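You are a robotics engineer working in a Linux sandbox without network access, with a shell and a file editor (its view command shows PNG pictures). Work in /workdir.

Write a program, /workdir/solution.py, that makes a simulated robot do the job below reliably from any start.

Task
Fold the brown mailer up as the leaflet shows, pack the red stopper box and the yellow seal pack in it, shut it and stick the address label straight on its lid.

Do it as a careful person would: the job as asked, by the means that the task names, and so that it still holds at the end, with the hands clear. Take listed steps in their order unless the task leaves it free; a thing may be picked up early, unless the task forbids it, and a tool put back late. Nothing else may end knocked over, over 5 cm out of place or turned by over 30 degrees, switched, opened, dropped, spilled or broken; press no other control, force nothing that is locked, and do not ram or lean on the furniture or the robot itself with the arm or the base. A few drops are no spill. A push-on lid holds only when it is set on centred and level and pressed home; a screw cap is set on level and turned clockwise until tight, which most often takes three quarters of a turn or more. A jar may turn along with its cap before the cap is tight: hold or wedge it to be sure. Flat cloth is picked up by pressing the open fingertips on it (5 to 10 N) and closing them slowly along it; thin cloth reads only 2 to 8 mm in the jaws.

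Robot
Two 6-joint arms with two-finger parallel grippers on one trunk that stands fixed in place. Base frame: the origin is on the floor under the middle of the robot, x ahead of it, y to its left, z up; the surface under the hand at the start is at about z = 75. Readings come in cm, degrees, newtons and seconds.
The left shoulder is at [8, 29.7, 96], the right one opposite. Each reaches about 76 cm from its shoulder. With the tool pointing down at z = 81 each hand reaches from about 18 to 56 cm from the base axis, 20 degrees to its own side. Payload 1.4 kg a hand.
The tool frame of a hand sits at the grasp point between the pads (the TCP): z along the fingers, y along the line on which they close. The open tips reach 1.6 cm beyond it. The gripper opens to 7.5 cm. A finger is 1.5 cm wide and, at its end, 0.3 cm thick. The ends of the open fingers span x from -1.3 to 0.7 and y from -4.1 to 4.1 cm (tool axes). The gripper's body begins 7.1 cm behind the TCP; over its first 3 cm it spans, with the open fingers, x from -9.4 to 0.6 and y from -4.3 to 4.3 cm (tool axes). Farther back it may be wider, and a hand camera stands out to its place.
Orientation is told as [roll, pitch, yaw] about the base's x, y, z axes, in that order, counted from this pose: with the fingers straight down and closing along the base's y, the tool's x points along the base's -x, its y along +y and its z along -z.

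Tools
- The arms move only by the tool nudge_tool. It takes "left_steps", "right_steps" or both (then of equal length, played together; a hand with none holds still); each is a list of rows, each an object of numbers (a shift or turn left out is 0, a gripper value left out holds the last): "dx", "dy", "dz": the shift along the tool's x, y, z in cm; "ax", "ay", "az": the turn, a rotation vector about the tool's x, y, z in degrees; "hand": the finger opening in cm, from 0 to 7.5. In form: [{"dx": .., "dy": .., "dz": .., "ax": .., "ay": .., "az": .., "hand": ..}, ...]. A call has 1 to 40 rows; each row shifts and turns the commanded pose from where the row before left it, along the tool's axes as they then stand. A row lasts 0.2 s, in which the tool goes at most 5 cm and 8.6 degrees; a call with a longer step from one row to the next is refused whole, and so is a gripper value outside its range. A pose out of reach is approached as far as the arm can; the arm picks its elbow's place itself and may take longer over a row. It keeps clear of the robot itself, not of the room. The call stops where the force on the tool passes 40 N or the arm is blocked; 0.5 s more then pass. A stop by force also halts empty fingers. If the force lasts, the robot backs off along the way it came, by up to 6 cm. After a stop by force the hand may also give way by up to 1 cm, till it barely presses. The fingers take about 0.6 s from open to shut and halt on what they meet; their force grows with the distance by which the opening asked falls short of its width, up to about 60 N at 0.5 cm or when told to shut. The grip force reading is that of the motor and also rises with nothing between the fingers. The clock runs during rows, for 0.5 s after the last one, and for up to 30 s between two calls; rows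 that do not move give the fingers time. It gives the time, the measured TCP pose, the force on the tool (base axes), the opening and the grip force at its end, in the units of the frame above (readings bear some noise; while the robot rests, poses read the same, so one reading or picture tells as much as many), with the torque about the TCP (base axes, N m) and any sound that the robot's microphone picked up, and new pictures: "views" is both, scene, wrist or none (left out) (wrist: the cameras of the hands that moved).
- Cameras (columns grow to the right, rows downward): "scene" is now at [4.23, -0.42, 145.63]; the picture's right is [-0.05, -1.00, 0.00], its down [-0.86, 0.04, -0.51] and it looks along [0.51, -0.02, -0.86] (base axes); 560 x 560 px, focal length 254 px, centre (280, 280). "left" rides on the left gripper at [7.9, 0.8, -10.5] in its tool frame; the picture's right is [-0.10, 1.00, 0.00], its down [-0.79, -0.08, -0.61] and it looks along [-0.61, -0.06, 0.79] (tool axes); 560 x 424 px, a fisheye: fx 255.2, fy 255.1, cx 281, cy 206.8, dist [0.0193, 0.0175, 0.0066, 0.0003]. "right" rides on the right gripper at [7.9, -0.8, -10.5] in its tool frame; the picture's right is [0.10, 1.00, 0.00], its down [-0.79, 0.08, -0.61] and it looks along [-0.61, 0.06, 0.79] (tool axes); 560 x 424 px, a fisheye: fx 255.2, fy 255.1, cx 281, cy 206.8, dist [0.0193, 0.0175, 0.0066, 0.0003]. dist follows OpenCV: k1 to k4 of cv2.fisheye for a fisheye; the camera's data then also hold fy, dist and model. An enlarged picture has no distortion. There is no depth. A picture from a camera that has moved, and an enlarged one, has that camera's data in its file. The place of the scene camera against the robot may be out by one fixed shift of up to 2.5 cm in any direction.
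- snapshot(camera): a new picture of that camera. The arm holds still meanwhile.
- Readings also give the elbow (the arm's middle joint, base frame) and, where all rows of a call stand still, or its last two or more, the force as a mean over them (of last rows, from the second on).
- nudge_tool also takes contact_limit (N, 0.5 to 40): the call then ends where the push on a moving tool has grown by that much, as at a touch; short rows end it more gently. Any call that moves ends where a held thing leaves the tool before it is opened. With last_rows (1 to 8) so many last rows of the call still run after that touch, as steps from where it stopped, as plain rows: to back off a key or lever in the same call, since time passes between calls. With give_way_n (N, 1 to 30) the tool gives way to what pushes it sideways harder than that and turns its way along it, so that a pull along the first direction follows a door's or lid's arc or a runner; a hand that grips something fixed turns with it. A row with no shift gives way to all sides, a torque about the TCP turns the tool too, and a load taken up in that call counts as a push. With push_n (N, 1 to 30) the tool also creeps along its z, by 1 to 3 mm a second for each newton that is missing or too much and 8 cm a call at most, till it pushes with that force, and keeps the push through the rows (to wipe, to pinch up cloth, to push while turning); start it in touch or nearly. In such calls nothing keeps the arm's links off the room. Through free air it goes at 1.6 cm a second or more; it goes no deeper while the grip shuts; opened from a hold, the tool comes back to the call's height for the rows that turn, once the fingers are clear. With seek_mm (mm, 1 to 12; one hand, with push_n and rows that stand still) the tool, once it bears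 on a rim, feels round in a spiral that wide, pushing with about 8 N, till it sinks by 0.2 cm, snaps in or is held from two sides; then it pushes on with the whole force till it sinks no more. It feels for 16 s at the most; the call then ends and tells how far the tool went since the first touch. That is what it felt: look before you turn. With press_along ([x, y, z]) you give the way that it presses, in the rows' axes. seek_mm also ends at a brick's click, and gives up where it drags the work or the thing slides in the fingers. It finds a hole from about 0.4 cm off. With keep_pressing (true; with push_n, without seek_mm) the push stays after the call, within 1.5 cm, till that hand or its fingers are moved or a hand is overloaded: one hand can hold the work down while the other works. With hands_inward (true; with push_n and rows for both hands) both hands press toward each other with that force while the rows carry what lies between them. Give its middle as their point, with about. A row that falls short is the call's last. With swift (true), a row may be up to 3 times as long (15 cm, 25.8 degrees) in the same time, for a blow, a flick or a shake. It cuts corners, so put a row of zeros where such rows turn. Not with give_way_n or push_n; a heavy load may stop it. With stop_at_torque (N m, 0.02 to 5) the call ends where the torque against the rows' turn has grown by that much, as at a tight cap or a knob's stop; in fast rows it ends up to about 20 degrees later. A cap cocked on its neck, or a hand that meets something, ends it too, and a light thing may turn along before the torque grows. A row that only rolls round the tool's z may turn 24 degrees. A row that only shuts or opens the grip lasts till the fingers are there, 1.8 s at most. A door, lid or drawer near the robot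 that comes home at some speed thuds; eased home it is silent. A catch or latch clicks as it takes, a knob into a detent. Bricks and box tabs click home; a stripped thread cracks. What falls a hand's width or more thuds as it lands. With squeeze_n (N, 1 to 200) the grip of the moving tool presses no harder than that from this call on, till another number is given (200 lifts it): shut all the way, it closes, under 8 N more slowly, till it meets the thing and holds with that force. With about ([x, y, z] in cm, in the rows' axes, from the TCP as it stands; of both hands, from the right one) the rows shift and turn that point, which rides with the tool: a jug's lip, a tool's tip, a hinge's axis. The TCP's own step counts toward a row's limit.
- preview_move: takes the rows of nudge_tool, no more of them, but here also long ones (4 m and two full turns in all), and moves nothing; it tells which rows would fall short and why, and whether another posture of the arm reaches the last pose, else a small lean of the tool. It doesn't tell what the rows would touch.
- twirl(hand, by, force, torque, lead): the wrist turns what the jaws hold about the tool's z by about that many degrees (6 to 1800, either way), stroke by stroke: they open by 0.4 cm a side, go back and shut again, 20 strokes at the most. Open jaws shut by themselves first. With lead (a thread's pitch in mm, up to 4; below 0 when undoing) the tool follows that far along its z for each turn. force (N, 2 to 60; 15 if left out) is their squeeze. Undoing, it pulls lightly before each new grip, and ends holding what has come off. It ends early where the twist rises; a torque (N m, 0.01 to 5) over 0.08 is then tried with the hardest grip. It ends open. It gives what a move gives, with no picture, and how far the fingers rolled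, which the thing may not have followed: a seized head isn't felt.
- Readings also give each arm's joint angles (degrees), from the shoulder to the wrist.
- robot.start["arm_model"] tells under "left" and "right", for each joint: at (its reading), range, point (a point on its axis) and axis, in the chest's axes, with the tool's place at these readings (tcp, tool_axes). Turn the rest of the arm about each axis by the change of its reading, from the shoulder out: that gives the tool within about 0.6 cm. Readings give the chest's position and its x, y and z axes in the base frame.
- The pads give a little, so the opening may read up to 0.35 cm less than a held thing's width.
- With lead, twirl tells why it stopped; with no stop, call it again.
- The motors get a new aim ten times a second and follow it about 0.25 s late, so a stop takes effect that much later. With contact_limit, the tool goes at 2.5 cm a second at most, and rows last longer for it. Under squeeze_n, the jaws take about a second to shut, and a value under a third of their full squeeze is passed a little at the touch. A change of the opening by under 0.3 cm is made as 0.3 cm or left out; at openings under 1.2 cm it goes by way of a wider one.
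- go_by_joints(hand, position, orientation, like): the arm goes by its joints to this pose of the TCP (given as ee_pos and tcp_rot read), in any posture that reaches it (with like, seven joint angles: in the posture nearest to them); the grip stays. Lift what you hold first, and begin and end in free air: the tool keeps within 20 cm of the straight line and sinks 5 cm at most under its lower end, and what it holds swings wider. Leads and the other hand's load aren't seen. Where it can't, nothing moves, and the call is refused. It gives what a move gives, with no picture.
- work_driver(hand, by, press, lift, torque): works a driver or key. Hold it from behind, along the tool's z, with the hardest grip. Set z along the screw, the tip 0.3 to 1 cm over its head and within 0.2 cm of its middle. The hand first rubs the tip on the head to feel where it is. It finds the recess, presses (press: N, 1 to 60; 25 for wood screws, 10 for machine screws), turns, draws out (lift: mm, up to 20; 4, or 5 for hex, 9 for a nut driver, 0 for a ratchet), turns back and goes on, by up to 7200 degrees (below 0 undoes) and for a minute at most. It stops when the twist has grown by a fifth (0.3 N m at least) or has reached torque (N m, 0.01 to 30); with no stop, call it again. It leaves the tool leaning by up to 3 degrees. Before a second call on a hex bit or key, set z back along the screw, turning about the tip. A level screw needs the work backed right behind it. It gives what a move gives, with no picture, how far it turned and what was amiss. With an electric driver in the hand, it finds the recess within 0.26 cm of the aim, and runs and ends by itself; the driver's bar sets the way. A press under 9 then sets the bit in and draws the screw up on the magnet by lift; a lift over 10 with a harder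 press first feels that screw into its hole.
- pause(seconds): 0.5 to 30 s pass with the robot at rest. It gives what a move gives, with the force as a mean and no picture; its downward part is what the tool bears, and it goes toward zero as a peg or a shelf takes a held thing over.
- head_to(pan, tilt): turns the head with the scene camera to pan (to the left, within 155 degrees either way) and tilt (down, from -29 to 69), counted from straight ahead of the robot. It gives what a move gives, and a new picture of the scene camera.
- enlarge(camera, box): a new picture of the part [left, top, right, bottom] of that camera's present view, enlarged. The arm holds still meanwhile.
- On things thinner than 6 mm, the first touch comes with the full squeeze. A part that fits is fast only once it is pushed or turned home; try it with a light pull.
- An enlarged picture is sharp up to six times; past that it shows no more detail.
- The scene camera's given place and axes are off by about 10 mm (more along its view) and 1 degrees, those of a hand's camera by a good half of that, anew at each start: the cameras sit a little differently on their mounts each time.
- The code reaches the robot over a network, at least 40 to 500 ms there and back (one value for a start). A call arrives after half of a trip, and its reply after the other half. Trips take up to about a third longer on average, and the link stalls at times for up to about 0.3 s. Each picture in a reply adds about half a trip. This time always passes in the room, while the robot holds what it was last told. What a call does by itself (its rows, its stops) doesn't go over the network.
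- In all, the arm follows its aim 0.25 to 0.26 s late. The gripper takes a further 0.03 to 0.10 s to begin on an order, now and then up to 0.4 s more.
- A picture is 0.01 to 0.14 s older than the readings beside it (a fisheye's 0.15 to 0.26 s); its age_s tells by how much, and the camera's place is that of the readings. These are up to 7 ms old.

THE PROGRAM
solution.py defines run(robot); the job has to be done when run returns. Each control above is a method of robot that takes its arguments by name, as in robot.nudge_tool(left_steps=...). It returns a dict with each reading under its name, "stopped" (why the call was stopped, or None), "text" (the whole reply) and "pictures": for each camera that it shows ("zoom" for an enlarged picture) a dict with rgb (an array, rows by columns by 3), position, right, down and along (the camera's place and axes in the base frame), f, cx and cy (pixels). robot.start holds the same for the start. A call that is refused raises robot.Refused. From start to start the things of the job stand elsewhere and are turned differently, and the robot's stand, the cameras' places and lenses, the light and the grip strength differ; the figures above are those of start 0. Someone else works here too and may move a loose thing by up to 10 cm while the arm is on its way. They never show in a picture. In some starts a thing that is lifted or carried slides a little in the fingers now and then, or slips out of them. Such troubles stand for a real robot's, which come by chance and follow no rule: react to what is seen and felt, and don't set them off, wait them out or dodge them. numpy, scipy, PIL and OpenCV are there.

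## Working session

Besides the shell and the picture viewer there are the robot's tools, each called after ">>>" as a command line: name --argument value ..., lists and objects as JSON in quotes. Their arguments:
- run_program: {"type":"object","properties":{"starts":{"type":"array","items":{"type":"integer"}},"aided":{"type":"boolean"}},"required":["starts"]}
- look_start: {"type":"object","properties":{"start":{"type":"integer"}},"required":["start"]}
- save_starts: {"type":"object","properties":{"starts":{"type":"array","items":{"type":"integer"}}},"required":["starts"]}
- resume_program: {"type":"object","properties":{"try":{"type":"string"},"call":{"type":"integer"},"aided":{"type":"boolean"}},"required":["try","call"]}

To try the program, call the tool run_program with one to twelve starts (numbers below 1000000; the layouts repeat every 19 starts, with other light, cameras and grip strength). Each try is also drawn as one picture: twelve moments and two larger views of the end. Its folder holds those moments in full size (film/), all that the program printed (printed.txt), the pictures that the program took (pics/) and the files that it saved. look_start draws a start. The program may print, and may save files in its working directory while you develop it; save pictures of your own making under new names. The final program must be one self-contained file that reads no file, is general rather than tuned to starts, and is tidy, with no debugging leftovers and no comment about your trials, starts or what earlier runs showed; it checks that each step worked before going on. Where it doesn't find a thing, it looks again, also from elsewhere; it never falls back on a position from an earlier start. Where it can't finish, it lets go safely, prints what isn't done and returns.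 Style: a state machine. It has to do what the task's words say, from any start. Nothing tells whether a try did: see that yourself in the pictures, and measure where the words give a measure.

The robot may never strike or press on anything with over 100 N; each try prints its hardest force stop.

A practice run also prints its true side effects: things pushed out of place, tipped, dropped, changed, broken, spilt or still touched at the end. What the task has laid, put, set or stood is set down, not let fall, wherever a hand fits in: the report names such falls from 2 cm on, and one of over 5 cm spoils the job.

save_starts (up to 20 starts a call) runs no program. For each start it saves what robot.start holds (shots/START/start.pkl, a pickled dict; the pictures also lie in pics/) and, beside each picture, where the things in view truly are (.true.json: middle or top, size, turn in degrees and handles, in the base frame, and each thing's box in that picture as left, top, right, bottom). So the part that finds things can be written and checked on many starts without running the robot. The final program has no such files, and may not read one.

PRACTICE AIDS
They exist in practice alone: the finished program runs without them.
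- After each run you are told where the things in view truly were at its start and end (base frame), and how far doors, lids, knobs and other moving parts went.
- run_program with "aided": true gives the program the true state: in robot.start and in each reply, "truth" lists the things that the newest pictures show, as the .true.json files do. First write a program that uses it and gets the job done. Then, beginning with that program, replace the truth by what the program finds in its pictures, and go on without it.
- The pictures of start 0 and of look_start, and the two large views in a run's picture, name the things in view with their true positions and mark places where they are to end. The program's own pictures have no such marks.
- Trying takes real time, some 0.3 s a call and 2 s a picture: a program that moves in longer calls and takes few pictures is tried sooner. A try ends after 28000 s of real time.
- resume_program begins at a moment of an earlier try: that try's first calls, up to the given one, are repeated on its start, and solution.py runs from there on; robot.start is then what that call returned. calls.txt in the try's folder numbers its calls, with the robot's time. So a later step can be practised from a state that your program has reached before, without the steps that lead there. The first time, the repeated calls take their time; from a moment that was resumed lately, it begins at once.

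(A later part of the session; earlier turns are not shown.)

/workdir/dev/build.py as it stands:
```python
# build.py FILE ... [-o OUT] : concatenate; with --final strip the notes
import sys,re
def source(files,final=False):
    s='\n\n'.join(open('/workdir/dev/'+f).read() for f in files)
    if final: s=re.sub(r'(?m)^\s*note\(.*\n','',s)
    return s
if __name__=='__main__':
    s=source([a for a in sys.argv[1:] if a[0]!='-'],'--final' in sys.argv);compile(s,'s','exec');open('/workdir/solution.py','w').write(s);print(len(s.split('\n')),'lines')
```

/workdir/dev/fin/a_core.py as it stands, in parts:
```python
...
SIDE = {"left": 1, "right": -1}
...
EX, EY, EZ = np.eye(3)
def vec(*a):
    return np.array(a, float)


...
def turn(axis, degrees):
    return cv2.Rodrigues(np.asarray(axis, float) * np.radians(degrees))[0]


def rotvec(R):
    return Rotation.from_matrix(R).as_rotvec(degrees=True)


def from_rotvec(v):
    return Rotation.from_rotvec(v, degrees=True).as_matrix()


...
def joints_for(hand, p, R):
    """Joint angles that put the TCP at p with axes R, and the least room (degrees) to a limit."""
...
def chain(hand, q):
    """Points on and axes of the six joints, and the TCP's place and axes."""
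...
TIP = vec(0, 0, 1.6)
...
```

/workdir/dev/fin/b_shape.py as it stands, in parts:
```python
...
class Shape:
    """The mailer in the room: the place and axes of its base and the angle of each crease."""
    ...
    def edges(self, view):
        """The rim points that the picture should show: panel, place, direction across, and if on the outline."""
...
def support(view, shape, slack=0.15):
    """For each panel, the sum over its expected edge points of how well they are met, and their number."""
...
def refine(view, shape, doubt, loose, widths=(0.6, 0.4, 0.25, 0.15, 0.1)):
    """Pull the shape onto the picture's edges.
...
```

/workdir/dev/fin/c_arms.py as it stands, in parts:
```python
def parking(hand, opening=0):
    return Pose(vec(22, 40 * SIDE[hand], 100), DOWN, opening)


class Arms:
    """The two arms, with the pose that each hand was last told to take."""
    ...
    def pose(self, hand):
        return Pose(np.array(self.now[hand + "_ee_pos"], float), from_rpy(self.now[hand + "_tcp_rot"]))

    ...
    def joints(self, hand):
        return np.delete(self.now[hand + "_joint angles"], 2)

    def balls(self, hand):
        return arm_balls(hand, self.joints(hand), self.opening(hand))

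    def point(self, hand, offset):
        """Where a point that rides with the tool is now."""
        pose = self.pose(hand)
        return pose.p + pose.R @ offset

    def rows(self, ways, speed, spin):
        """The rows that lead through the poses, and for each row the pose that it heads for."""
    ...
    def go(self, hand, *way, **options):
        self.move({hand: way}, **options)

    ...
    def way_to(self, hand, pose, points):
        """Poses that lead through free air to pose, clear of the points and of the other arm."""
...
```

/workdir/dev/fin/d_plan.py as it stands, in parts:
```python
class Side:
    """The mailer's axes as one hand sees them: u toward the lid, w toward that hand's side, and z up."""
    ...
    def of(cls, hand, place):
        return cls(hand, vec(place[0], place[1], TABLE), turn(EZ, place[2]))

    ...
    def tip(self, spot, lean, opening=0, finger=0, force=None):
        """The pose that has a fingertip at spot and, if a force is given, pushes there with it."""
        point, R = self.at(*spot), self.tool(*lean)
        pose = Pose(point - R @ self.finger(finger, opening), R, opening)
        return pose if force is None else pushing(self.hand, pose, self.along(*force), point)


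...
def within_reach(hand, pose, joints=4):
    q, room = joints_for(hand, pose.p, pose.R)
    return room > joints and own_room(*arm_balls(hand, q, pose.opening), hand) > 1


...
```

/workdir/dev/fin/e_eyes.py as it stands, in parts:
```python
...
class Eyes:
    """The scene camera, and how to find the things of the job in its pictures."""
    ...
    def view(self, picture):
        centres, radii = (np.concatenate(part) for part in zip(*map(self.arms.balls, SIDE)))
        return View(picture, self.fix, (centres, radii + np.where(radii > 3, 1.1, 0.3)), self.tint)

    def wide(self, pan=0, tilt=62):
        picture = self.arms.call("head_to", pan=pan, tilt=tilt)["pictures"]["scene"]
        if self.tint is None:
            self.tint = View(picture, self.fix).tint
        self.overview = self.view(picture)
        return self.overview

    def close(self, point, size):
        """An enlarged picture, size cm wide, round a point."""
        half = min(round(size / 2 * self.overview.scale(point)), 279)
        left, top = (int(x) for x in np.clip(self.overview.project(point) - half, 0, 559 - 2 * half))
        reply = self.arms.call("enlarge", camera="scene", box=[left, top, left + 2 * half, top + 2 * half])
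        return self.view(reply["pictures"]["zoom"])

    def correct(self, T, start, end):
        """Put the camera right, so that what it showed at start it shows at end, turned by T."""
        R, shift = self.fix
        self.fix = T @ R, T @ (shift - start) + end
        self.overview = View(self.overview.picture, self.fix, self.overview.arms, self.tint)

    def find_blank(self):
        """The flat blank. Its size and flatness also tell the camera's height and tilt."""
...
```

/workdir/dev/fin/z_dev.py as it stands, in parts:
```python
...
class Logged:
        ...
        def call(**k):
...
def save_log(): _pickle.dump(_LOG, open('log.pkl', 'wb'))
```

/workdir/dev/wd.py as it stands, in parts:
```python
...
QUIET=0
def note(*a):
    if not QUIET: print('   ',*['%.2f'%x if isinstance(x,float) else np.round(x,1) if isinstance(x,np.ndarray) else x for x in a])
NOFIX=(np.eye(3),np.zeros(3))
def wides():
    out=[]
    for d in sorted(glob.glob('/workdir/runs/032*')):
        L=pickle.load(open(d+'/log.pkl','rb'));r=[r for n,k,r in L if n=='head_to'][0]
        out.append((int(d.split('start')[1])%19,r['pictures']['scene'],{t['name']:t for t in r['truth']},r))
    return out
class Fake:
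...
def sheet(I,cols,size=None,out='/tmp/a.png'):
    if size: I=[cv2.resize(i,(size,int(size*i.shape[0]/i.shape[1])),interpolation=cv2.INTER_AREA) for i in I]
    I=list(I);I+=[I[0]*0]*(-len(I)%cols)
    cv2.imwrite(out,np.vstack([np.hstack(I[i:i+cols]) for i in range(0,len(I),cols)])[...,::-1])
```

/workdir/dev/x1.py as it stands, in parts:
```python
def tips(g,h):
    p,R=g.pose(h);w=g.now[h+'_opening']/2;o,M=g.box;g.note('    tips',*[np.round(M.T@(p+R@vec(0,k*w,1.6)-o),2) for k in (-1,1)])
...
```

View /tmp/a.png

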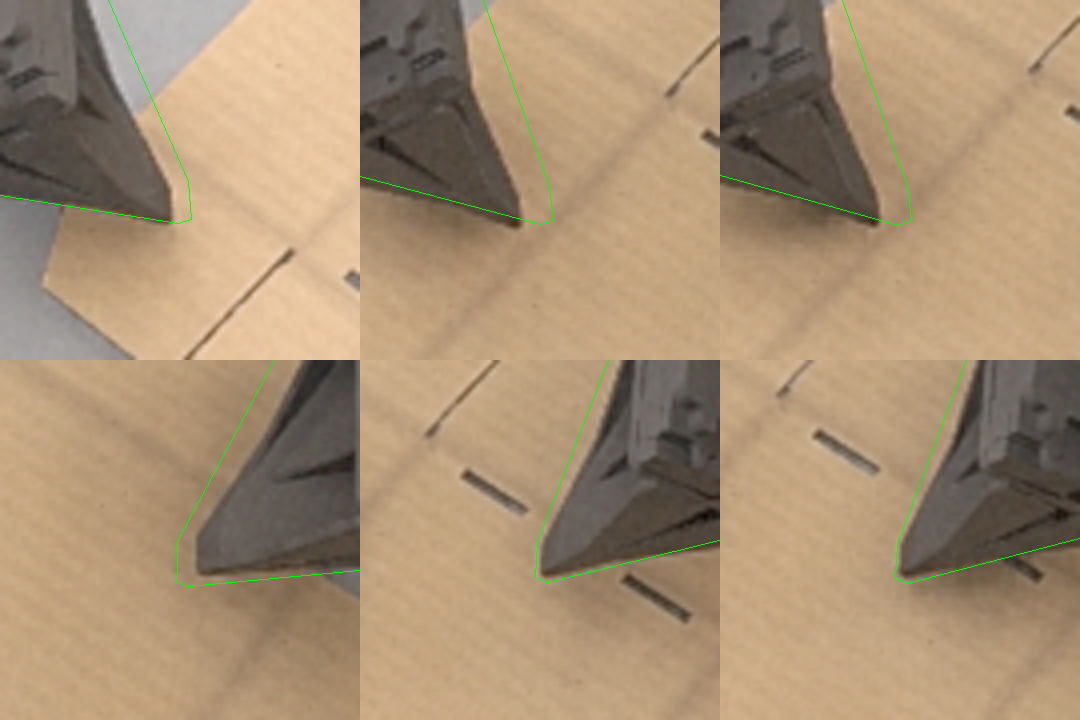

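```bash
cd /workdir/runs; for d in */; do n=$(ls $d/pics 2>/dev/null| grep -c "left.png\|right.png"); [ $n -gt 4 ] && echo -n "$d:$n "; done; echo; cat 033*/pics/000_left.json; echo; ls /workdir/shots | wc -l; python - <<'E'
import pickle
s=pickle.load(open('/workdir/shots/9/start.pkl','rb'));print({k:(v if k!='rgb' else v.shape) for k,v in s['pictures']['left'].items()})
E
```

```text
004_start16/:8 005_start16/:8 021_start104/:8 021_start66/:8 021_start85/:8 028_start47/:8 
{"position": [18.54, 46.14, 111.06], "right": [0.0978, 0.9952, 0.0133], "down": [0.7834, -0.0852, 0.6157], "along": [0.6138, -0.0499, -0.7879], "f": 255.2, "cx": 281.0, "cy": 206.8, "fy": 255.1, "dist": [0.0193, 0.0175, 0.0066, 0.0003], "model": "fisheye", "age_s": 0.229}
36
{'position': array([ 17.37,  48.26, 106.85]), 'right': array([0.0958, 0.9952, 0.0184]), 'down': array([ 0.7855, -0.087 ,  0.6127]), 'along': array([ 0.6115, -0.0442, -0.7901]), 'f': 255.2, 'cx': 281.0, 'cy': 206.8, 'fy': 255.1, 'dist': array([0.0193, 0.0175, 0.0066, 0.0003]), 'model': 'fisheye', 'age_s': 0.195, 'rgb': (424, 560, 3)}
```

```bash
cd /workdir/dev; cat > s2.py <<'E'
POSTURES=(((34,10,10),(0,10,4)),((44,8,10),(0,30,15)),((38,14,10),(0,40,30)),((42,10,12),(90,25,0)),((33,12,10),(-60,0,0)),((34,6,10),(90,0,45,20)),((46,10,10),(0,0,38)),((42,9,10),(30,45,3)),((36,4,4),(0,35,10)))
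def run(robot):
    robot=Logged(robot);A=Arms(robot);E=Eyes(A)
    try:
        floor=np.array([(x,y,83. if y<-20 else 76) for x in range(20,80,2) for y in range(-60,60,2)])
        for h in SIDE: A.go(h,*A.way_to(h,parking(h),floor))
        E.wide();B=E.find_blank()
        for h in SIDE:
            S=Side.of(h,vec(0,0,0))
            for spot,lean in POSTURES:
                P=S.tip(spot,lean,0)
                A.go(h,*A.way_to(h,P,floor));A.call('snapshot',camera=h);E.close(A.point(h,TIP),30)
            A.go(h,*A.way_to(h,parking(h),floor))
    except Trouble as e: note('TROUBLE',e)
    finally: save_log()
E
cat > /tmp/t.py <<'E'
exec(open('/workdir/dev/wd.py').read());exec(open('/workdir/dev/s2.py').read())
for h in SIDE:
    for spot,lean in POSTURES:
        P=Side.of(h,vec(0,0,0)).tip(spot,lean,0);q,r=joints_for(h,P.p,P.R);print(np.round(q),round(r),within_reach(h,P))
    break
E
python /tmp/t.py; python build.py fin/a_core.py fin/b_shape.py fin/c_arms.py fin/d_plan.py fin/e_eyes.py fin/z_dev.py s2.py
```

```text
[ 28.  20. 107.  44.  83.  29.] 44 True
[ 19.  27. 104.  23.  68.  28.] 65 True
[  9.   5. 144. -11.  62.  31.] 31 True
[ 24.  27.  93.  49.  67. -63.] 39 True
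[ 26.  17. 112.  51.  90.  86.] 32 True
[ 56.   5. 147. -17. 111. -51.] 28 True
[ 32.  22. 111.  14. 109.  26.] 64 True
[ 14.  31. 101.  31.  48.  -8.] 46 True
[ 26.  28. 123.   3.  64.  35.] 52 True
1074 lines
```

>>> run_program --starts '[202]' --aided true

```text
start 202: the program ran to its end; ended at 92 s after 60 calls; force stops 0; side effects: none; picture: runs/034_start202/film.png
truly, at the start (base frame, cm): brown mailer middle [43.9, -4.7, 75.1], turned 141.0 degrees; red stopper box middle [39.8, 24.2, 76.4], turned 167.0 degrees; brown mailer inside top [43.7, -5.0, 75.3], turned 141.0 degrees; yellow seal pack middle [62.0, 17.2, 75.9], turned -81.0 degrees; address label middle [50.8, -35.2, 82.5], turned -81.0 degrees; brown mailer lid middle [31.7, -19.5, 75.1], turned to -0.0 degrees (shut 90.0, open 0.0); brown mailer right lid wing middle [22.9, -12.3, 75.1], turned to 0.0 degrees (shut 90.0, open 0.0); brown mailer back wall middle [37.8, -12.2, 75.1], turned to -0.0 degrees (shut 90.0, open 0.0); brown mailer right back ear middle [28.4, -4.3, 75.1], turned to 0.0 degrees (shut 90.0, open 0.0); brown mailer tuck flap middle [25.9, -26.6, 75.1], turned to -0.0 degrees (shut 90.0, open 0.0); brown mailer left lid wing middle [40.5, -26.8, 75.1], turned to 0.0 degrees (shut 90.0, open 0.0); brown mailer left back ear middle [47.3, -19.9, 75.1], turned to 0.0 degrees (shut 90.0, open 0.0); brown mailer right outer wall middle [33.6, 3.8, 75.1], turned to 0.0 degrees (shut 90.0, open 0.0); brown mailer right wall top middle [30.6, 6.3, 75.1], turned to 0.0 degrees (shut 90.0, open 0.0); brown mailer right inner wall middle [27.6, 8.7, 75.1], turned to 0.0 degrees (shut 90.0, open 0.0); brown mailer left outer wall middle [54.3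, -13.2, 75.1], turned to 0.0 degrees (shut 90.0, open 0.0)
truly, at the end (base frame, cm): brown mailer middle [43.9, -4.7, 75.1], turned 141.0 degrees; red stopper box middle [39.8, 24.2, 76.4], turned 167.0 degrees; brown mailer inside top [43.7, -5.0, 75.3], turned 141.0 degrees; yellow seal pack middle [62.0, 17.2, 75.9], turned -81.0 degrees; address label middle [50.8, -35.2, 82.5], turned -81.0 degrees; brown mailer tuck flap middle [25.9, -26.6, 75.1], turned to -0.0 degrees (shut 90.0, open 0.0); brown mailer left lid wing middle [40.5, -26.8, 75.1], turned to 0.0 degrees (shut 90.0, open 0.0); brown mailer lid middle [31.7, -19.5, 75.1], turned to -0.0 degrees (shut 90.0, open 0.0); brown mailer right lid wing middle [22.9, -12.3, 75.1], turned to 0.0 degrees (shut 90.0, open 0.0); brown mailer right inner wall middle [27.6, 8.7, 75.1], turned to 0.0 degrees (shut 90.0, open 0.0); label feeder middle [54.8, -34.5, 78.7], turned -81.0 degrees; brown mailer back wall middle [37.8, -12.2, 75.1], turned to -0.0 degrees (shut 90.0, open 0.0); brown mailer left back ear middle [47.3, -19.9, 75.1], turned to 0.0 degrees (shut 90.0, open 0.0); brown mailer right wall top middle [30.6, 6.3, 75.1], turned to 0.0 degrees (shut 90.0, open 0.0); brown mailer right front ear middle [40.6, 10.5, 75.1], turned to -0.0 degrees (shut 90.0, open 0.0); brown mailer right back ear middle [28.4, -4.3, 75.1], turned to 0.0 degrees (shut 90.0, open 0.0)
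truly, parts that move: brown mailer lid turns from 90 (shut) to 0 (open) degrees: -0 at the start, -0 to -0 on the way, -0 at the end; brown mailer right lid wing turns from 90 (shut) to 0 (open) degrees: 0 at the start, 0 to 0 on the way, 0 at the end; brown mailer back wall turns from 90 (shut) to 0 (open) degrees: -0 at the start, -0 to -0 on the way, -0 at the end; brown mailer right back ear turns from 90 (shut) to 0 (open) degrees: 0 at the start, 0 to 0 on the way, 0 at the end; brown mailer tuck flap turns from 90 (shut) to 0 (open) degrees: -0 at the start, -0 to -0 on the way, -0 at the end; brown mailer left lid wing turns from 90 (shut) to 0 (open) degrees: 0 at the start, 0 to 0 on the way, 0 at the end; brown mailer left back ear turns from 90 (shut) to 0 (open) degrees: 0 at the start, 0 to 0 on the way, 0 at the end; brown mailer right outer wall turns from 90 (shut) to 0 (open) degrees: 0 at the start, 0 to 0 on the way, 0 at the end
```

>>> run_program --starts '[9,28]' --aided true

```text
start 9: the program ran to its end; ended at 83 s after 60 calls; force stops 0; side effects: none; picture: runs/035_start9/film.png
truly, at the start (base frame, cm): brown mailer middle [35.9, -0.1, 75.1], turned -85.0 degrees; red stopper box middle [49.5, 30.2, 76.4], turned 166.0 degrees; brown mailer inside top [36.3, 0.0, 75.3], turned -85.0 degrees; yellow seal pack middle [71.4, 25.8, 75.9], turned 138.0 degrees; address label middle [41.0, -39.5, 82.5], turned -91.0 degrees; brown mailer right front ear middle [27.5, -13.1, 75.1], turned to -0.0 degrees (shut 90.0, open 0.0); brown mailer right outer wall middle [37.1, -13.4, 75.1], turned to 0.0 degrees (shut 90.0, open 0.0); brown mailer front wall middle [26.2, -0.9, 75.1], turned to 0.0 degrees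 (shut 90.0, open 0.0); brown mailer right wall top middle [37.5, -17.3, 75.1], turned to 0.0 degrees (shut 90.0, open 0.0); brown mailer right inner wall middle [37.8, -21.1, 75.1], turned to 0.0 degrees (shut 90.0, open 0.0); brown mailer right back ear middle [46.5, -11.4, 75.1], turned to 0.0 degrees (shut 90.0, open 0.0); brown mailer back wall middle [45.5, 0.8, 75.1], turned to -0.0 degrees (shut 90.0, open 0.0); brown mailer left front ear middle [25.2, 11.3, 75.1], turned to -0.0 degrees (shut 90.0, open 0.0); brown mailer left outer wall middle [34.6, 13.3, 75.1], turned to 0.0 degrees (shut 90.0, open 0.0); brown mailer right lid wing middle [56.1, -9.6, 75.1], turned to 0.0 degrees (shut 90.0, open 0.0); brown mailer left back ear middle [44.3, 13.0, 75.1], turned to 0.0 degrees (shut 90.0, open 0.0)
truly, at the end (base frame, cm): brown mailer middle [35.9, -0.1, 75.1], turned -85.0 degrees; red stopper box middle [49.5, 30.2, 76.4], turned 166.0 degrees; brown mailer inside top [36.3, 0.0, 75.3], turned -85.0 degrees; yellow seal pack middle [71.4, 25.8, 75.9], turned 138.0 degrees; address label middle [41.0, -39.5, 82.5], turned -91.0 degrees; label feeder middle [45.0, -39.6, 78.7], turned -91.0 degrees; brown mailer left inner wall middle [33.9, 21.0, 75.1], turned to 0.0 degrees (shut 90.0, open 0.0); brown mailer right inner wall middle [37.8, -21.1, 75.1], turned to 0.0 degrees (shut 90.0, open 0.0); brown mailer left wall top middle [34.3, 17.2, 75.1], turned to 0.0 degrees (shut 90.0, open 0.0); brown mailer right front ear middle [27.5, -13.1, 75.1], turned to -0.0 degrees (shut 90.0, open 0.0); brown mailer right wall top middle [37.5, -17.3, 75.1], turned to 0.0 degrees (shut 90.0, open 0.0); brown mailer left front ear middle [25.2, 11.3, 75.1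], turned to -0.0 degrees (shut 90.0, open 0.0); brown mailer left outer wall middle [34.6, 13.3, 75.1], turned to 0.0 degrees (shut 90.0, open 0.0); brown mailer right outer wall middle [37.1, -13.4, 75.1], turned to 0.0 degrees (shut 90.0, open 0.0); brown mailer left back ear middle [44.3, 13.0, 75.1], turned to 0.0 degrees (shut 90.0, open 0.0)
truly, parts that move: brown mailer right front ear turns from 90 (shut) to 0 (open) degrees: -0 at the start, -0 to -0 on the way, -0 at the end; brown mailer right outer wall turns from 90 (shut) to 0 (open) degrees: 0 at the start, 0 to 0 on the way, 0 at the end; brown mailer front wall turns from 90 (shut) to 0 (open) degrees: 0 at the start, 0 to 0 on the way, 0 at the end; brown mailer right wall top turns from 90 (shut) to 0 (open) degrees: 0 at the start, 0 to 0 on the way, 0 at the end; brown mailer right inner wall turns from 90 (shut) to 0 (open) degrees: 0 at the start, 0 to 0 on the way, 0 at the end; brown mailer right back ear turns from 90 (shut) to 0 (open) degrees: 0 at the start, 0 to 0 on the way, 0 at the end; brown mailer back wall turns from 90 (shut) to 0 (open) degrees: -0 at the start, -0 to -0 on the way, -0 at the end; brown mailer left front ear turns from 90 (shut) to 0 (open) degrees: -0 at the start, -0 to -0 on the way, -0 at the end

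start 28: the program ran to its end; ended at 81 s after 60 calls; force stops 0; side effects: none; picture: runs/035_start28/film.png
truly, at the start (base frame, cm): brown mailer middle [35.9, -0.1, 75.1], turned -85.0 degrees; red stopper box middle [49.5, 30.2, 76.4], turned 166.0 degrees; brown mailer inside top [36.3, 0.0, 75.3], turned -85.0 degrees; yellow seal pack middle [71.4, 25.8, 75.9], turned 138.0 degrees; address label middle [41.0, -39.5, 82.5], turned -91.0 degrees; brown mailer right front ear middle [27.5, -13.1, 75.1], turned to -0.0 degrees (shut 90.0, open 0.0); brown mailer right outer wall middle [37.1, -13.4, 75.1], turned to 0.0 degrees (shut 90.0, open 0.0); brown mailer right wall top middle [37.5, -17.3, 75.1], turned to 0.0 degrees (shut 90.0, open 0.0); brown mailer right inner wall middle [37.8, -21.1, 75.1], turned to 0.0 degrees (shut 90.0, open 0.0); brown mailer front wall middle [26.2, -0.9, 75.1], turned to 0.0 degrees (shut 90.0, open 0.0); brown mailer right back ear middle [46.5, -11.4, 75.1], turned to 0.0 degrees (shut 90.0, open 0.0); brown mailer back wall middle [45.5, 0.8, 75.1], turned to -0.0 degrees (shut 90.0, open 0.0); brown mailer left front ear middle [25.2, 11.3, 75.1], turned to -0.0 degrees (shut 90.0, open 0.0); brown mailer right lid wing middle [56.1, -9.6, 75.1], turned to 0.0 degrees (shut 90.0, open 0.0); brown mailer left outer wall middle [34.6, 13.3, 75.1], turned to 0.0 degrees (shut 90.0, open 0.0); brown mailer lid middle [55.0, 1.7, 75.1], turned to -0.0 degrees (shut 90.0, open 0.0)
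truly, at the end (base frame, cm): brown mailer middle [35.9, -0.1, 75.1], turned -85.0 degrees; red stopper box middle [49.5, 30.2, 76.4], turned 166.0 degrees; brown mailer inside top [36.3, 0.0, 75.3], turned -85.0 degrees; yellow seal pack middle [71.4, 25.8, 75.9], turned 138.0 degrees; address label middle [41.0, -39.5, 82.5], turned -91.0 degrees; label feeder middle [45.0, -39.6, 78.7], turned -91.0 degrees; brown mailer left inner wall middle [33.9, 21.0, 75.1], turned to 0.0 degrees (shut 90.0, open 0.0); brown mailer right inner wall middle [37.8, -21.1, 75.1], turned to 0.0 degrees (shut 90.0, open 0.0); brown mailer left wall top middle [34.3, 17.2, 75.1], turned to 0.0 degrees (shut 90.0, open 0.0); brown mailer right front ear middle [27.5, -13.1, 75.1], turned to -0.0 degrees (shut 90.0, open 0.0); brown mailer right wall top middle [37.5, -17.3, 75.1], turned to 0.0 degrees (shut 90.0, open 0.0); brown mailer left front ear middle [25.2, 11.3, 75.1], turned to -0.0 degrees (shut 90.0, open 0.0); brown mailer left outer wall middle [34.6, 13.3, 75.1], turned to 0.0 degrees (shut 90.0, open 0.0); brown mailer right outer wall middle [37.1, -13.4, 75.1], turned to 0.0 degrees (shut 90.0, open 0.0); brown mailer left back ear middle [44.3, 13.0, 75.1], turned to 0.0 degrees (shut 90.0, open 0.0)
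truly, parts that move: brown mailer right front ear turns from 90 (shut) to 0 (open) degrees: -0 at the start, -0 to -0 on the way, -0 at the end; brown mailer right outer wall turns from 90 (shut) to 0 (open) degrees: 0 at the start, 0 to 0 on the way, 0 at the end; brown mailer right wall top turns from 90 (shut) to 0 (open) degrees: 0 at the start, 0 to 0 on the way, 0 at the end; brown mailer right inner wall turns from 90 (shut) to 0 (open) degrees: 0 at the start, 0 to 0 on the way, 0 at the end; brown mailer front wall turns from 90 (shut) to 0 (open) degrees: 0 at the start, 0 to 0 on the way, 0 at the end; brown mailer right back ear turns from 90 (shut) to 0 (open) degrees: 0 at the start, 0 to 0 on the way, 0 at the end; brown mailer back wall turns from 90 (shut) to 0 (open) degrees: -0 at the start, -0 to -0 on the way, -0 at the end; brown mailer left front ear turns from 90 (shut) to 0 (open) degrees: -0 at the start, -0 to -0 on the way, -0 at the end
```

```bash
cd /workdir/runs; grep -v "  T\|   \. " 034*/log.txt | head
```

```text
4 blank 0.87 0.72 [42.0,-2.8,74.3] [-0.0,0.2,-128.5]
59 route right 3 0
```

```bash
cd /workdir/dev; cat > /tmp/w1.py <<'E'
exec(open('/workdir/dev/wd.py').read());QUIET=1
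class Fish(View):
    def project(s,points):
        l=(np.asarray(points,float)-s.position)@s.axes;r=np.linalg.norm(l[...,:2],axis=-1,keepdims=True)+1e-9;t=np.arctan2(r,l[...,2:]);k=s.picture['dist']
        return l[...,:2]/r*t*(1+k[0]*t**2+k[1]*t**4+k[2]*t**6+k[3]*t**8)*vec(s.f,s.picture['fy'])+s.centre
OUT={};I=[]
for d in sorted(glob.glob('/workdir/runs/03[45]*')):
    L=pickle.load(open(d+'/log.pkl','rb'));r3=L[2][2];m=[t for t in r3['truth'] if t['name']=='brown mailer'][0];T=Shape(vec(*m['centre'][:2],75),turn(EZ,m['yaw']+90),{})
    F=Fake(r3,r3['pictures']['scene']);A=Arms(F);E=Eyes(A);E.wide();F.queue=[L[3][2]];B=E.find_blank();E.correct(T.M@B.M.T,B.origin,T.origin);rows=[];print(d)
    for i,(n,k,r) in enumerate(L):
        if n!='snapshot': continue
        h=k['camera'];A.now.update(r);pic=r['pictures'][h];P=A.pose(h);c,rad=A.balls(h);keep=np.linalg.norm(c-pic['position'],axis=1)>rad+3.5
        V=Fish(pic,NOFIX,(c[keep],rad[keep]+.3));S=T
        S=refine(V,S,(2,2,1,4,4,4),{},(1.5,1.2,1,.8,.6,.4,.25,.15,.1,.1))[0];S,dd=refine(V,S,(2,2,2,4,4,4),{},(.25,.15,.1,.1));met,cnt=support(V,S).sum(1)
        R=T.M@S.M.T;t=T.origin-R@S.origin;tip=P.p+P.R@TIP
        # fingertip by scene
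        z=E.view(L[i+1][2]['pictures']['zoom']);q=A.joints(h)
        print(h[0],np.round(q).astype(int),'met %.2f %d'%(met/cnt,cnt),'rot(base)',np.round(rotvec(R),1),'rot(tool)',np.round(rotvec(R)@P.R,1),'tip',np.round(R@tip+t-tip,2),'(tool)',np.round((R@tip+t-tip)@P.R,1))
        rows.append((h,q,P,R,t,met/cnt,z))
        if len(I)<6 and '035_start9' in d:
            im=pic['rgb'].copy()
            for p in V.project(S.edges(V)[1]): cv2.circle(im,tuple(np.round(p).astype(int)),1,(0,255,0),-1)
            I.append(im)
    OUT[d]=rows
sheet(I,3,400);pickle.dump({d:[(h,q,P.p,P.R,R,t,w) for h,q,P,R,t,w,z in rows] for d,rows in OUT.items()},open('/tmp/wrist.pkl','wb'))
E
rm -f /tmp/a.png; python /tmp/w1.py 2>&1 | sed 's/  */ /g'
```

```text
/workdir/runs/034_start202
l [ 28 20 107 44 83 29] met 0.50 201 rot(base) [1.1 2.6 2.3] rot(tool) [-1.3 2.2 -2.7] tip [ 0.64 1.16 -0.52] (tool) [-0.6 1.2 0.4]
l [ 19 27 104 24 68 28] met 0.38 208 rot(base) [1. 3.7 2. ] rot(tool) [-1.9 2.2 -3.2] tip [ 0.44 0.79 -0.66] (tool) [-0.4 1. 0.3]
l [ 10 6 144 -10 63 31] met 0.26 180 rot(base) [-0.4 3.3 2.7] rot(tool) [-1.7 0.8 -3.8] tip [-0.62 0.87 -0.83] (tool) [ 0.6 1.2 -0.2]
l [ 24 26 93 49 67 -63] met 0.39 353 rot(base) [0.5 3.8 2.1] rot(tool) [ 2.5 0.5 -3.6] tip [ 0.42 0.15 -0.52] (tool) [0.4 0.4 0.4]
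l [ 26 17 112 51 90 86] met 0.64 104 rot(base) [1. 2.4 2.5] rot(tool) [-2.5 0.3 -2.5] tip [ 0.08 1.3 -0.53] (tool) [-1.2 0.6 0.5]
l [ 56 5 147 -16 111 -51] met 0.43 251 rot(base) [1. 2.8 0.8] rot(tool) [ 2.7 1.3 -0.9] tip [ 1.05 0.35 -1.15] (tool) [ 0.9 -0.1 1.3]
l [ 32 22 111 13 109 26] met 0.43 120 rot(base) [0.8 2.5 1.5] rot(tool) [-1.5 2.5 -0.7] tip [ 0.33 1. -0.51] (tool) [0.1 1. 0.6]
l [ 14 30 102 30 48 -8] met 0.36 309 rot(base) [0.2 4. 1.7] rot(tool) [ 0.4 1.6 -4. ] tip [ 0.7 0.29 -0.58] (tool) [-0.3 0.9 0.3]
l [ 26 28 123 3 64 36] met 0.41 245 rot(base) [0.9 3.5 2.3] rot(tool) [-1.5 1.6 -3.7] tip [ 0.83 1.12 -0.98] (tool) [-0.8 1.5 0.3]
r [ 28 20 107 44 83 29] met 0.58 174 rot(base) [ 0.7 -2.9 -1.1] rot(tool) [-0.7 -3. 0.7] tip [ 0.02 0.92 -0.13] (tool) [0. 0.9 0.3]
r [ 19 27 104 24 68 28] met 0.61 123 rot(base) [ 0.4 -2.5 -1. ] rot(tool) [-0.5 -2.7 -0.2] tip [-0.35 0.93 0.42] (tool) [0.4 1. 0. ]
r [ 10 6 144 -10 62 31] met 0.44 194 rot(base) [ 0.5 -2.3 -0.7] rot(tool) [-0.9 -2.2 -0.5] tip [-0.34 0.71 0.96] (tool) [ 0.2 1.2 -0.4]
r [ 24 26 93 49 67 -63] met 0.51 190 rot(base) [ 1. -3.4 -1.3] rot(tool) [ 3.6 -1. -0.2] tip [-0.83 0.14 -0.27] (tool) [-0. 0.8 0.3]
r [ 26 17 112 51 90 86] met 0.53 211 rot(base) [ 0.8 -2.5 -1. ] rot(tool) [-2.6 -0.6 1. ] tip [ 0.8 0.8 -0.02] (tool) [0.3 1.1 0. ]
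r [ 56 6 146 -16 111 -51] met 0.59 131 rot(base) [ 3. -2.3 -0.9] rot(tool) [ 3.1 -1.6 1.8] tip [-0.98 0.27 -0.02] (tool) [-0.5 0.7 -0.5]
r [ 32 22 111 14 109 26] met 0.50 191 rot(base) [ 2.1 -2.9 -0.4] rot(tool) [-1.4 -2.9 1.5] tip [-0.57 1.23 0.37] (tool) [ 0.2 1.2 -0.6]
r [ 14 31 101 31 48 -8] met 0.44 191 rot(base) [ 0.2 -2.6 -0.6] rot(tool) [ 0.9 -2.1 -1.4] tip [-0.65 0.55 0.12] (tool) [0.3 0.7 0.3]
r [ 26 28 123 3 64 35] met 0.57 161 rot(base) [ 0.8 -2.4 -1. ] rot(tool) [-0.9 -2.5 -0.4] tip [-0.12 0.6 0.41] (tool) [ 0.1 0.7 -0. ]
/workdir/runs/035_start28
l [ 28 20 108 44 83 29] met 0.37 198 rot(base) [ 0.9 -0. -5.9] rot(tool) [-0.4 1. 5.9] tip [-0.22 0.38 -0.44] (tool) [0.3 0.4 0.4]
l [ 18 27 104 24 68 27] met 0.49 209 rot(base) [ 2.2 -1.3 -5. ] rot(tool) [-0.9 1.3 5.4] tip [-0.59 -0.15 -0.39] (tool) [0.7 0.1 0.3]
l [ 10 5 144 -10 62 31] met 0.35 225 rot(base) [ 2.9 -2.1 -4.2] rot(tool) [-0.2 1. 5.4] tip [-0.32 -0.37 -0.59] (tool) [0.6 0.1 0.4]
l [ 24 26 93 49 67 -63] met 0.51 258 rot(base) [-0.2 -1.4 -4.7] rot(tool) [ 0.7 -0.2 4.8] tip [ 0.04 -0.1 -0.55] (tool) [0.1 0. 0.5]
l [ 26 17 111 52 90 86] met 0.51 188 rot(base) [ 0.2 0.7 -5.8] rot(tool) [-0.7 0.1 5.8] tip [-0.38 0.04 -0.43] (tool) [0.2 0.3 0.4]
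l [ 55 6 146 -16 110 -51] met 0.49 150 rot(base) [ 4.4 -1.5 -4.8] rot(tool) [ 0.8 -0.2 6.6] tip [ 0.49 0.3 -0.95] (tool) [ 0.6 -0.3 0.9]
l [ 32 22 112 13 109 26] met 0.48 145 rot(base) [ 4.4 0.9 -4.9] rot(tool) [-0.4 0.9 6.6] tip [-0.43 -0.09 -0.45] (tool) [ 0.6 -0.1 0.1]
l [ 14 31 101 30 48 -8] met 0.35 225 rot(base) [ 0.3 -3.5 -4. ] rot(tool) [0.2 0.3 5.3] tip [-0.1 -0.17 -0.39] (tool) [0.2 0.1 0.4]
l [ 26 28 123 3 64 35] met 0.46 195 rot(base) [ 1.3 -2.2 -4.8] rot(tool) [-0.4 0.9 5.4] tip [-0.19 0.3 -0.6 ] (tool) [0.2 0.6 0.3]
r [ 28 20 108 44 83 29] met 0.46 190 rot(base) [ 0.9 -2.1 -0.1] rot(tool) [-0.9 -2.1 -0.2] tip [ 0.12 -0.03 0.14] (tool) [-0.1 -0. -0.1]
r [ 18 26 104 24 68 27] met 0.51 184 rot(base) [ 0.2 -2. -0.3] rot(tool) [-0.4 -1.9 -0.6] tip [-0.39 -0.11 0.21] (tool) [ 0.3 0. -0.3]
r [ 10 6 144 -11 63 31] met 0.50 205 rot(base) [ 0.2 -2.3 -0.1] rot(tool) [-0.9 -1.9 -1.1] tip [-0.4 -0.02 0.34] (tool) [ 0.2 0.2 -0.4]
r [ 24 26 94 49 67 -63] met 0.46 282 rot(base) [ 1.4 -2.1 -0.7] rot(tool) [ 2.2 -1.4 -0.3] tip [0.17 0.2 0.24] (tool) [-0.3 -0.2 -0.1]
r [ 26 17 112 51 90 86] met 0.57 179 rot(base) [ 0.8 -1.8 -0.2] rot(tool) [-1.9 -0.2 0.2] tip [-0.05 0.17 0.08] (tool) [ 0.2 0. -0.1]
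r [ 56 5 146 -16 111 -51] met 0.43 187 rot(base) [ 0.7 -1. 0.1] rot(tool) [ 1. -0.6 0.1] tip [-0.41 0.35 0.43] (tool) [-0.5 -0. -0.4]
r [ 32 22 111 14 109 26] met 0.59 161 rot(base) [ 0.5 -1.9 0.2] rot(tool) [-0.5 -1.9 0.2] tip [-0.43 0.25 0.39] (tool) [ 0.1 0.2 -0.6]
r [ 14 31 101 31 48 -8] met 0.23 248 rot(base) [ 0.4 -2.6 -0.5] rot(tool) [ 0.6 -2.1 -1.4] tip [-0.1 -0.11 0.27] (tool) [ 0. 0.1 -0.3]
r [ 26 28 123 3 64 35] met 0.45 192 rot(base) [ 0.6 -2.2 0.1] rot(tool) [-0.9 -1.8 -1.2] tip [ 0.02 -0.26 0.23] (tool) [-0.1 -0.1 -0.3]
/workdir/runs/035_start9
l [ 28 20 107 45 83 29] met 0.59 198 rot(base) [ 0.2 0.1 -4.9] rot(tool) [0.1 1. 4.8] tip [ 0.41 0.48 -0.5 ] (tool) [-0.4 0.6 0.4]
l [ 19 27 104 24 68 28] met 0.55 205 rot(base) [ 1.5 -0.7 -4.4] rot(tool) [-0.4 1.5 4.4] tip [ 0.17 0.13 -0.4 ] (tool) [-0.1 0.3 0.3]
l [ 10 5 144 -10 63 32] met 0.50 223 rot(base) [ 2.3 -1.4 -4.1] rot(tool) [0. 1.6 4.7] tip [ 0.35 0.07 -0.64] (tool) [-0.1 0.5 0.6]
l [ 24 26 94 49 67 -63] met 0.54 254 rot(base) [-0.1 -0.9 -4.2] rot(tool) [ 1. -0.1 4.2] tip [ 0.46 -0.74 -0.21] (tool) [-0.6 0.5 0.5]
l [ 26 17 112 51 90 86] met 0.65 186 rot(base) [-0.2 0.7 -4.9] rot(tool) [-0.5 0.5 4.9] tip [-0.24 0.6 -0.43] (tool) [-0.4 0.5 0.4]
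l [ 56 6 146 -16 111 -51] met 0.45 154 rot(base) [ 4.4 -0.4 -4.2] rot(tool) [1.6 0.2 5.8] tip [ 0.68 -0.37 -0.4 ] (tool) [-0.1 0.2 0.8]
l [ 32 22 111 13 109 26] met 0.59 145 rot(base) [ 3.8 1.4 -4.6] rot(tool) [-0.1 1.4 5.9] tip [ 0.13 0.2 -0.22] (tool) [0. 0.2 0.3]
l [ 14 31 101 31 48 -8] met 0.38 225 rot(base) [-0. -2.2 -3.5] rot(tool) [0.7 0.7 4. ] tip [ 0.56 -0.31 -0.33] (tool) [-0.5 0.3 0.5]
l [ 26 28 123 3 64 35] met 0.54 194 rot(base) [ 1. -1.5 -4.4] rot(tool) [-0.2 1.3 4.6] tip [ 0.4 0.56 -0.71] (tool) [-0.4 0.9 0.3]
r [ 28 20 108 44 83 29] met 0.53 194 rot(base) [ 1.2 -1.4 -0.3] rot(tool) [-1.1 -1.4 0.2] tip [ 0.28 -0.01 -0.4 ] (tool) [-0.3 -0.1 0.4]
r [ 19 26 105 23 68 28] met 0.56 178 rot(base) [ 0.6 -1.6 -0.2] rot(tool) [-0.8 -1.4 -0.4] tip [-0.06 0.16 -0.12] (tool) [0.1 0.1 0.2]
r [ 10 6 144 -10 62 31] met 0.53 204 rot(base) [ 0.6 -1.8 0.1] rot(tool) [-1.2 -1.3 -0.8] tip [-0.02 0.16 0.1 ] (tool) [0. 0.2 0. ]
r [ 24 26 94 49 67 -64] met 0.48 281 rot(base) [ 0.8 -1.4 -0.9] rot(tool) [ 1.7 -0.8 0.2] tip [ 0.03 0.54 -0.22] (tool) [-0.4 -0. 0.4]
r [ 26 17 112 51 90 86] met 0.60 178 rot(base) [ 1.6 -1.7 -0.2] rot(tool) [-2.3 0.5 0.2] tip [-0.05 0. -0.41] (tool) [ 0. -0. 0.4]
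r [ 56 5 147 -16 111 -51] met 0.42 182 rot(base) [ 0.9 -0.3 -0.4] rot(tool) [ 0.6 -0.3 0.7] tip [-0.23 0.7 0.1 ] (tool) [-0.7 0.1 0. ]
r [ 32 21 112 13 109 26] met 0.61 162 rot(base) [ 0.7 -1.4 0.3] rot(tool) [-0.7 -1.4 0.2] tip [-0.06 0.26 0.03] (tool) [ 0. 0.3 -0.1]
r [ 14 31 101 31 48 -8] met 0.33 241 rot(base) [ 0.4 -1.5 -0.3] rot(tool) [ 0.2 -1.3 -0.9] tip [-0.03 0.18 -0.05] (tool) [-0. 0.1 0.2]
r [ 26 28 123 3 64 35] met 0.53 189 rot(base) [ 1. -1.6 -0. ] rot(tool) [-1.2 -1.3 -0.7] tip [ 0.22 0.05 -0.15] (tool) [-0.2 -0. 0.2]
```

View /tmp/a.png

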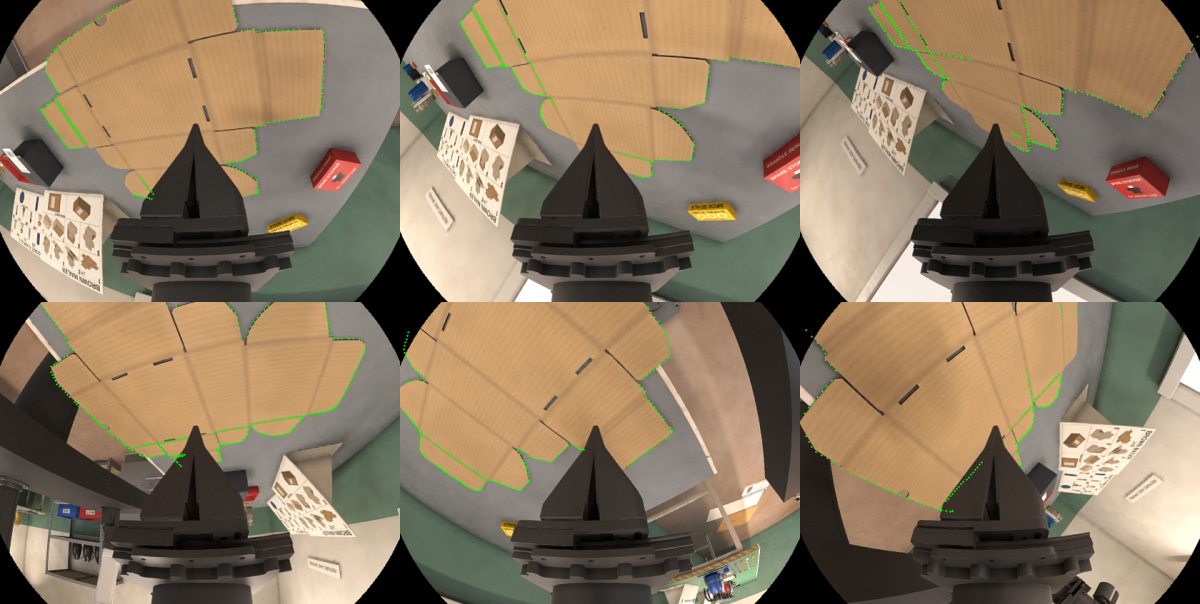

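```bash
cd /workdir/dev; cat > /tmp/w2.py <<'E'
exec(open('/workdir/dev/wd.py').read());D=pickle.load(open('/tmp/wrist.pkl','rb'));np.set_printoptions(suppress=True,linewidth=200)
CAM=lambda h:vec(7.9,.8*SIDE[h],-10.5)
def res(x,rows,h,sag):
    out=[]
    for _,q,p,R,Rf,t,w in rows:
        q=joints_for(h,p,R)[0];pts,dirs,_,_=chain(h,q);g=np.cross(dirs,(p-9*R[:,2]-pts)/100)@vec(0,0,-1)
        _,_,p1,R1=chain(h,q+x[:6]+sag*x[12]*g*vec(1,1,1,3,3,3))
        c=p1+R1@(CAM(h)+x[6:9]);Rc=R1@from_rotvec(x[9:12]);cm=Rf@(p+R@CAM(h))+t;e=rotvec(Rf@R@Rc.T)
        out.append(np.r_[cm-c+np.cross(np.radians(e),p-c),e])
    return np.array(out)
for d,rows in D.items():
    for h in SIDE:
        r=[x for x in rows if x[0]==h]
        for use in (range(9),(1,3,4),(1,5,4,7)):
            rr=[r[i] for i in use]
            x=least_squares(lambda x:np.r_[(res(x,rr,h,1)/vec(.12,.12,.12,.3,.3,.3)).ravel(),x/vec(1,1.5,2,3,3,4,.4,.4,.4,.4,.4,.4,3)],np.zeros(13)).x
            e=res(x,r,h,1);tips=np.array([chain(h,joints_for(h,a[2],a[3])[0]+x[:6])[2]-a[2] for a in r])
            print(d[-8:],h[0],len(rr),'dq',np.round(x[:6],1),'mount',np.round(x[6:],1),'rms',np.round(np.sqrt((e**2).mean(0)),2),'tcp',np.round(tips.mean(0),1),np.round(tips.std(0),1))
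E
python /tmp/w2.py | sed 's/  */ /g'
```

```text
start202 l 9 dq [-1.2 1.5 -2. 2.8 -0.5 1.2] mount [-0.4 0.3 0.2 0. -0.3 -0.1 1. ] rms [0.47 0.23 0.2 0.27 0.27 0.38] tcp [ 0.2 0.5 -0.2] [0.1 0.1 0.2]
start202 l 3 dq [-1. 1.5 -2.6 3. -0.3 1.3] mount [-0.5 0.4 0.2 -0. -0.1 -0.1 1.5] rms [0.51 0.28 0.22 0.25 0.27 0.43] tcp [0.4 0.3 0. ] [0.1 0.1 0.2]
start202 l 4 dq [-1.6 0.5 -2.9 4.1 -0.6 0.8] mount [-0.3 0.1 0.9 0.1 -0.2 -0. 2.2] rms [0.56 0.31 0.2 0.29 0.36 0.39] tcp [0.6 0.7 0.7] [0.2 0.2 0.2]
start202 r 9 dq [ 0.7 -1.7 3.1 -4.8 0.5 1.5] mount [ 0.1 0.7 -0.2 0.4 -0.1 -0.1 0.5] rms [0.22 0.19 0.17 0.21 0.28 0.31] tcp [-0. 0.4 0.1] [0.2 0.2 0.3]
start202 r 3 dq [ 0.5 -2.5 3.5 -5.1 0.4 1.6] mount [ 0.2 0.9 -0.2 0.6 0. -0.2 1.3] rms [0.23 0.27 0.22 0.27 0.24 0.32] tcp [0. 0.3 0.4] [0.2 0.2 0.3]
start202 r 4 dq [ 0.8 -1.2 2.8 -4.6 0.6 1.6] mount [ 0.2 0.6 -0.3 0.4 -0.1 -0.1 -0. ] rms [0.25 0.17 0.16 0.2 0.33 0.34] tcp [-0.1 0.5 -0.1] [0.2 0.2 0.3]
_start28 l 9 dq [-0.1 0.3 -0.6 1. -0.5 -5.8] mount [ 0.2 -0.4 0.4 -0.3 -0.1 0.1 0.6] rms [0.19 0.22 0.18 0.22 0.26 0.27] tcp [-0. 0.2 -0. ] [0.2 0.2 0.2]
_start28 l 3 dq [ 0.3 -0.1 -0.6 0.4 -0.3 -5.2] mount [ 0.1 -0.3 0.1 -0.3 0. 0.1 1.7] rms [0.22 0.22 0.23 0.35 0.23 0.39] tcp [ 0.1 -0.1 0.2] [0.2 0.2 0.1]
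_start28 l 4 dq [-0.4 -0.6 -1. 1.6 -0.6 -6. ] mount [ 0.3 -0.5 0.7 -0.3 -0.1 0.2 1.8] rms [0.23 0.26 0.17 0.22 0.34 0.27] tcp [0.2 0.3 0.6] [0.2 0.2 0.2]
_start28 r 9 dq [ 0.3 -1.7 1.7 -2.7 -0.1 0.1] mount [ 0.1 -0.1 -0.2 0.3 -0.3 0. 1.2] rms [0.14 0.18 0.07 0.47 0.25 0.35] tcp [0.1 0.3 0.5] [0.1 0.1 0.2]
_start28 r 3 dq [ 0.3 -2.2 2.3 -3.4 -0.3 0.6] mount [ 0.1 -0.1 -0.3 0.5 -0.2 0. 1.8] rms [0.17 0.24 0.1 0.67 0.26 0.25] tcp [0.1 0.3 0.7] [0.2 0.1 0.2]
_start28 r 4 dq [ 0.3 -1.7 1.5 -2.3 -0. 0.1] mount [ 0. -0.1 -0.1 0.2 -0.2 0. 1.2] rms [0.13 0.18 0.07 0.41 0.44 0.39] tcp [0.1 0.3 0.6] [0.1 0.1 0.2]
5_start9 l 9 dq [-0.1 0.5 -1.2 1.4 -0.6 -5.1] mount [-0.4 0.1 0.4 0.1 0.1 0. 0.8] rms [0.16 0.21 0.14 0.21 0.23 0.28] tcp [0.1 0.1 0.1] [0.2 0.2 0.1]
5_start9 l 3 dq [ 0.2 0.4 -0.9 0.7 -0.4 -4.5] mount [-0.5 0.2 0.2 -0. 0.2 0. 1. ] rms [0.19 0.21 0.18 0.41 0.18 0.4 ] tcp [ 0.1 -0.1 0.1] [0.2 0.2 0.1]
5_start9 l 4 dq [-0.4 -0.1 -1.5 2.1 -0.6 -5.2] mount [-0.3 -0. 0.7 0.2 0. 0.1 1.2] rms [0.22 0.26 0.13 0.17 0.25 0.31] tcp [0.2 0.3 0.5] [0.2 0.2 0.2]
5_start9 r 9 dq [ 0.3 -1.5 1.9 -2.7 -0.1 0.4] mount [-0.2 -0.1 0.2 -0. 0.1 0. 1. ] rms [0.14 0.2 0.07 0.42 0.24 0.37] tcp [-0. 0.3 0.3] [0.1 0.1 0.2]
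5_start9 r 3 dq [ 0.3 -1.9 2.6 -3.5 -0.3 0.8] mount [-0.2 -0.1 0.1 0.2 0.2 0. 1.2] rms [0.18 0.26 0.09 0.57 0.24 0.29] tcp [-0.1 0.3 0.4] [0.2 0.1 0.2]
5_start9 r 4 dq [ 0.4 -1.4 1.7 -2.5 -0.1 0.5] mount [-0.3 -0.2 0.2 -0.1 0.2 0. 0.9] rms [0.13 0.19 0.09 0.38 0.39 0.42] tcp [-0. 0.3 0.4] [0.1 0.1 0.2]
```

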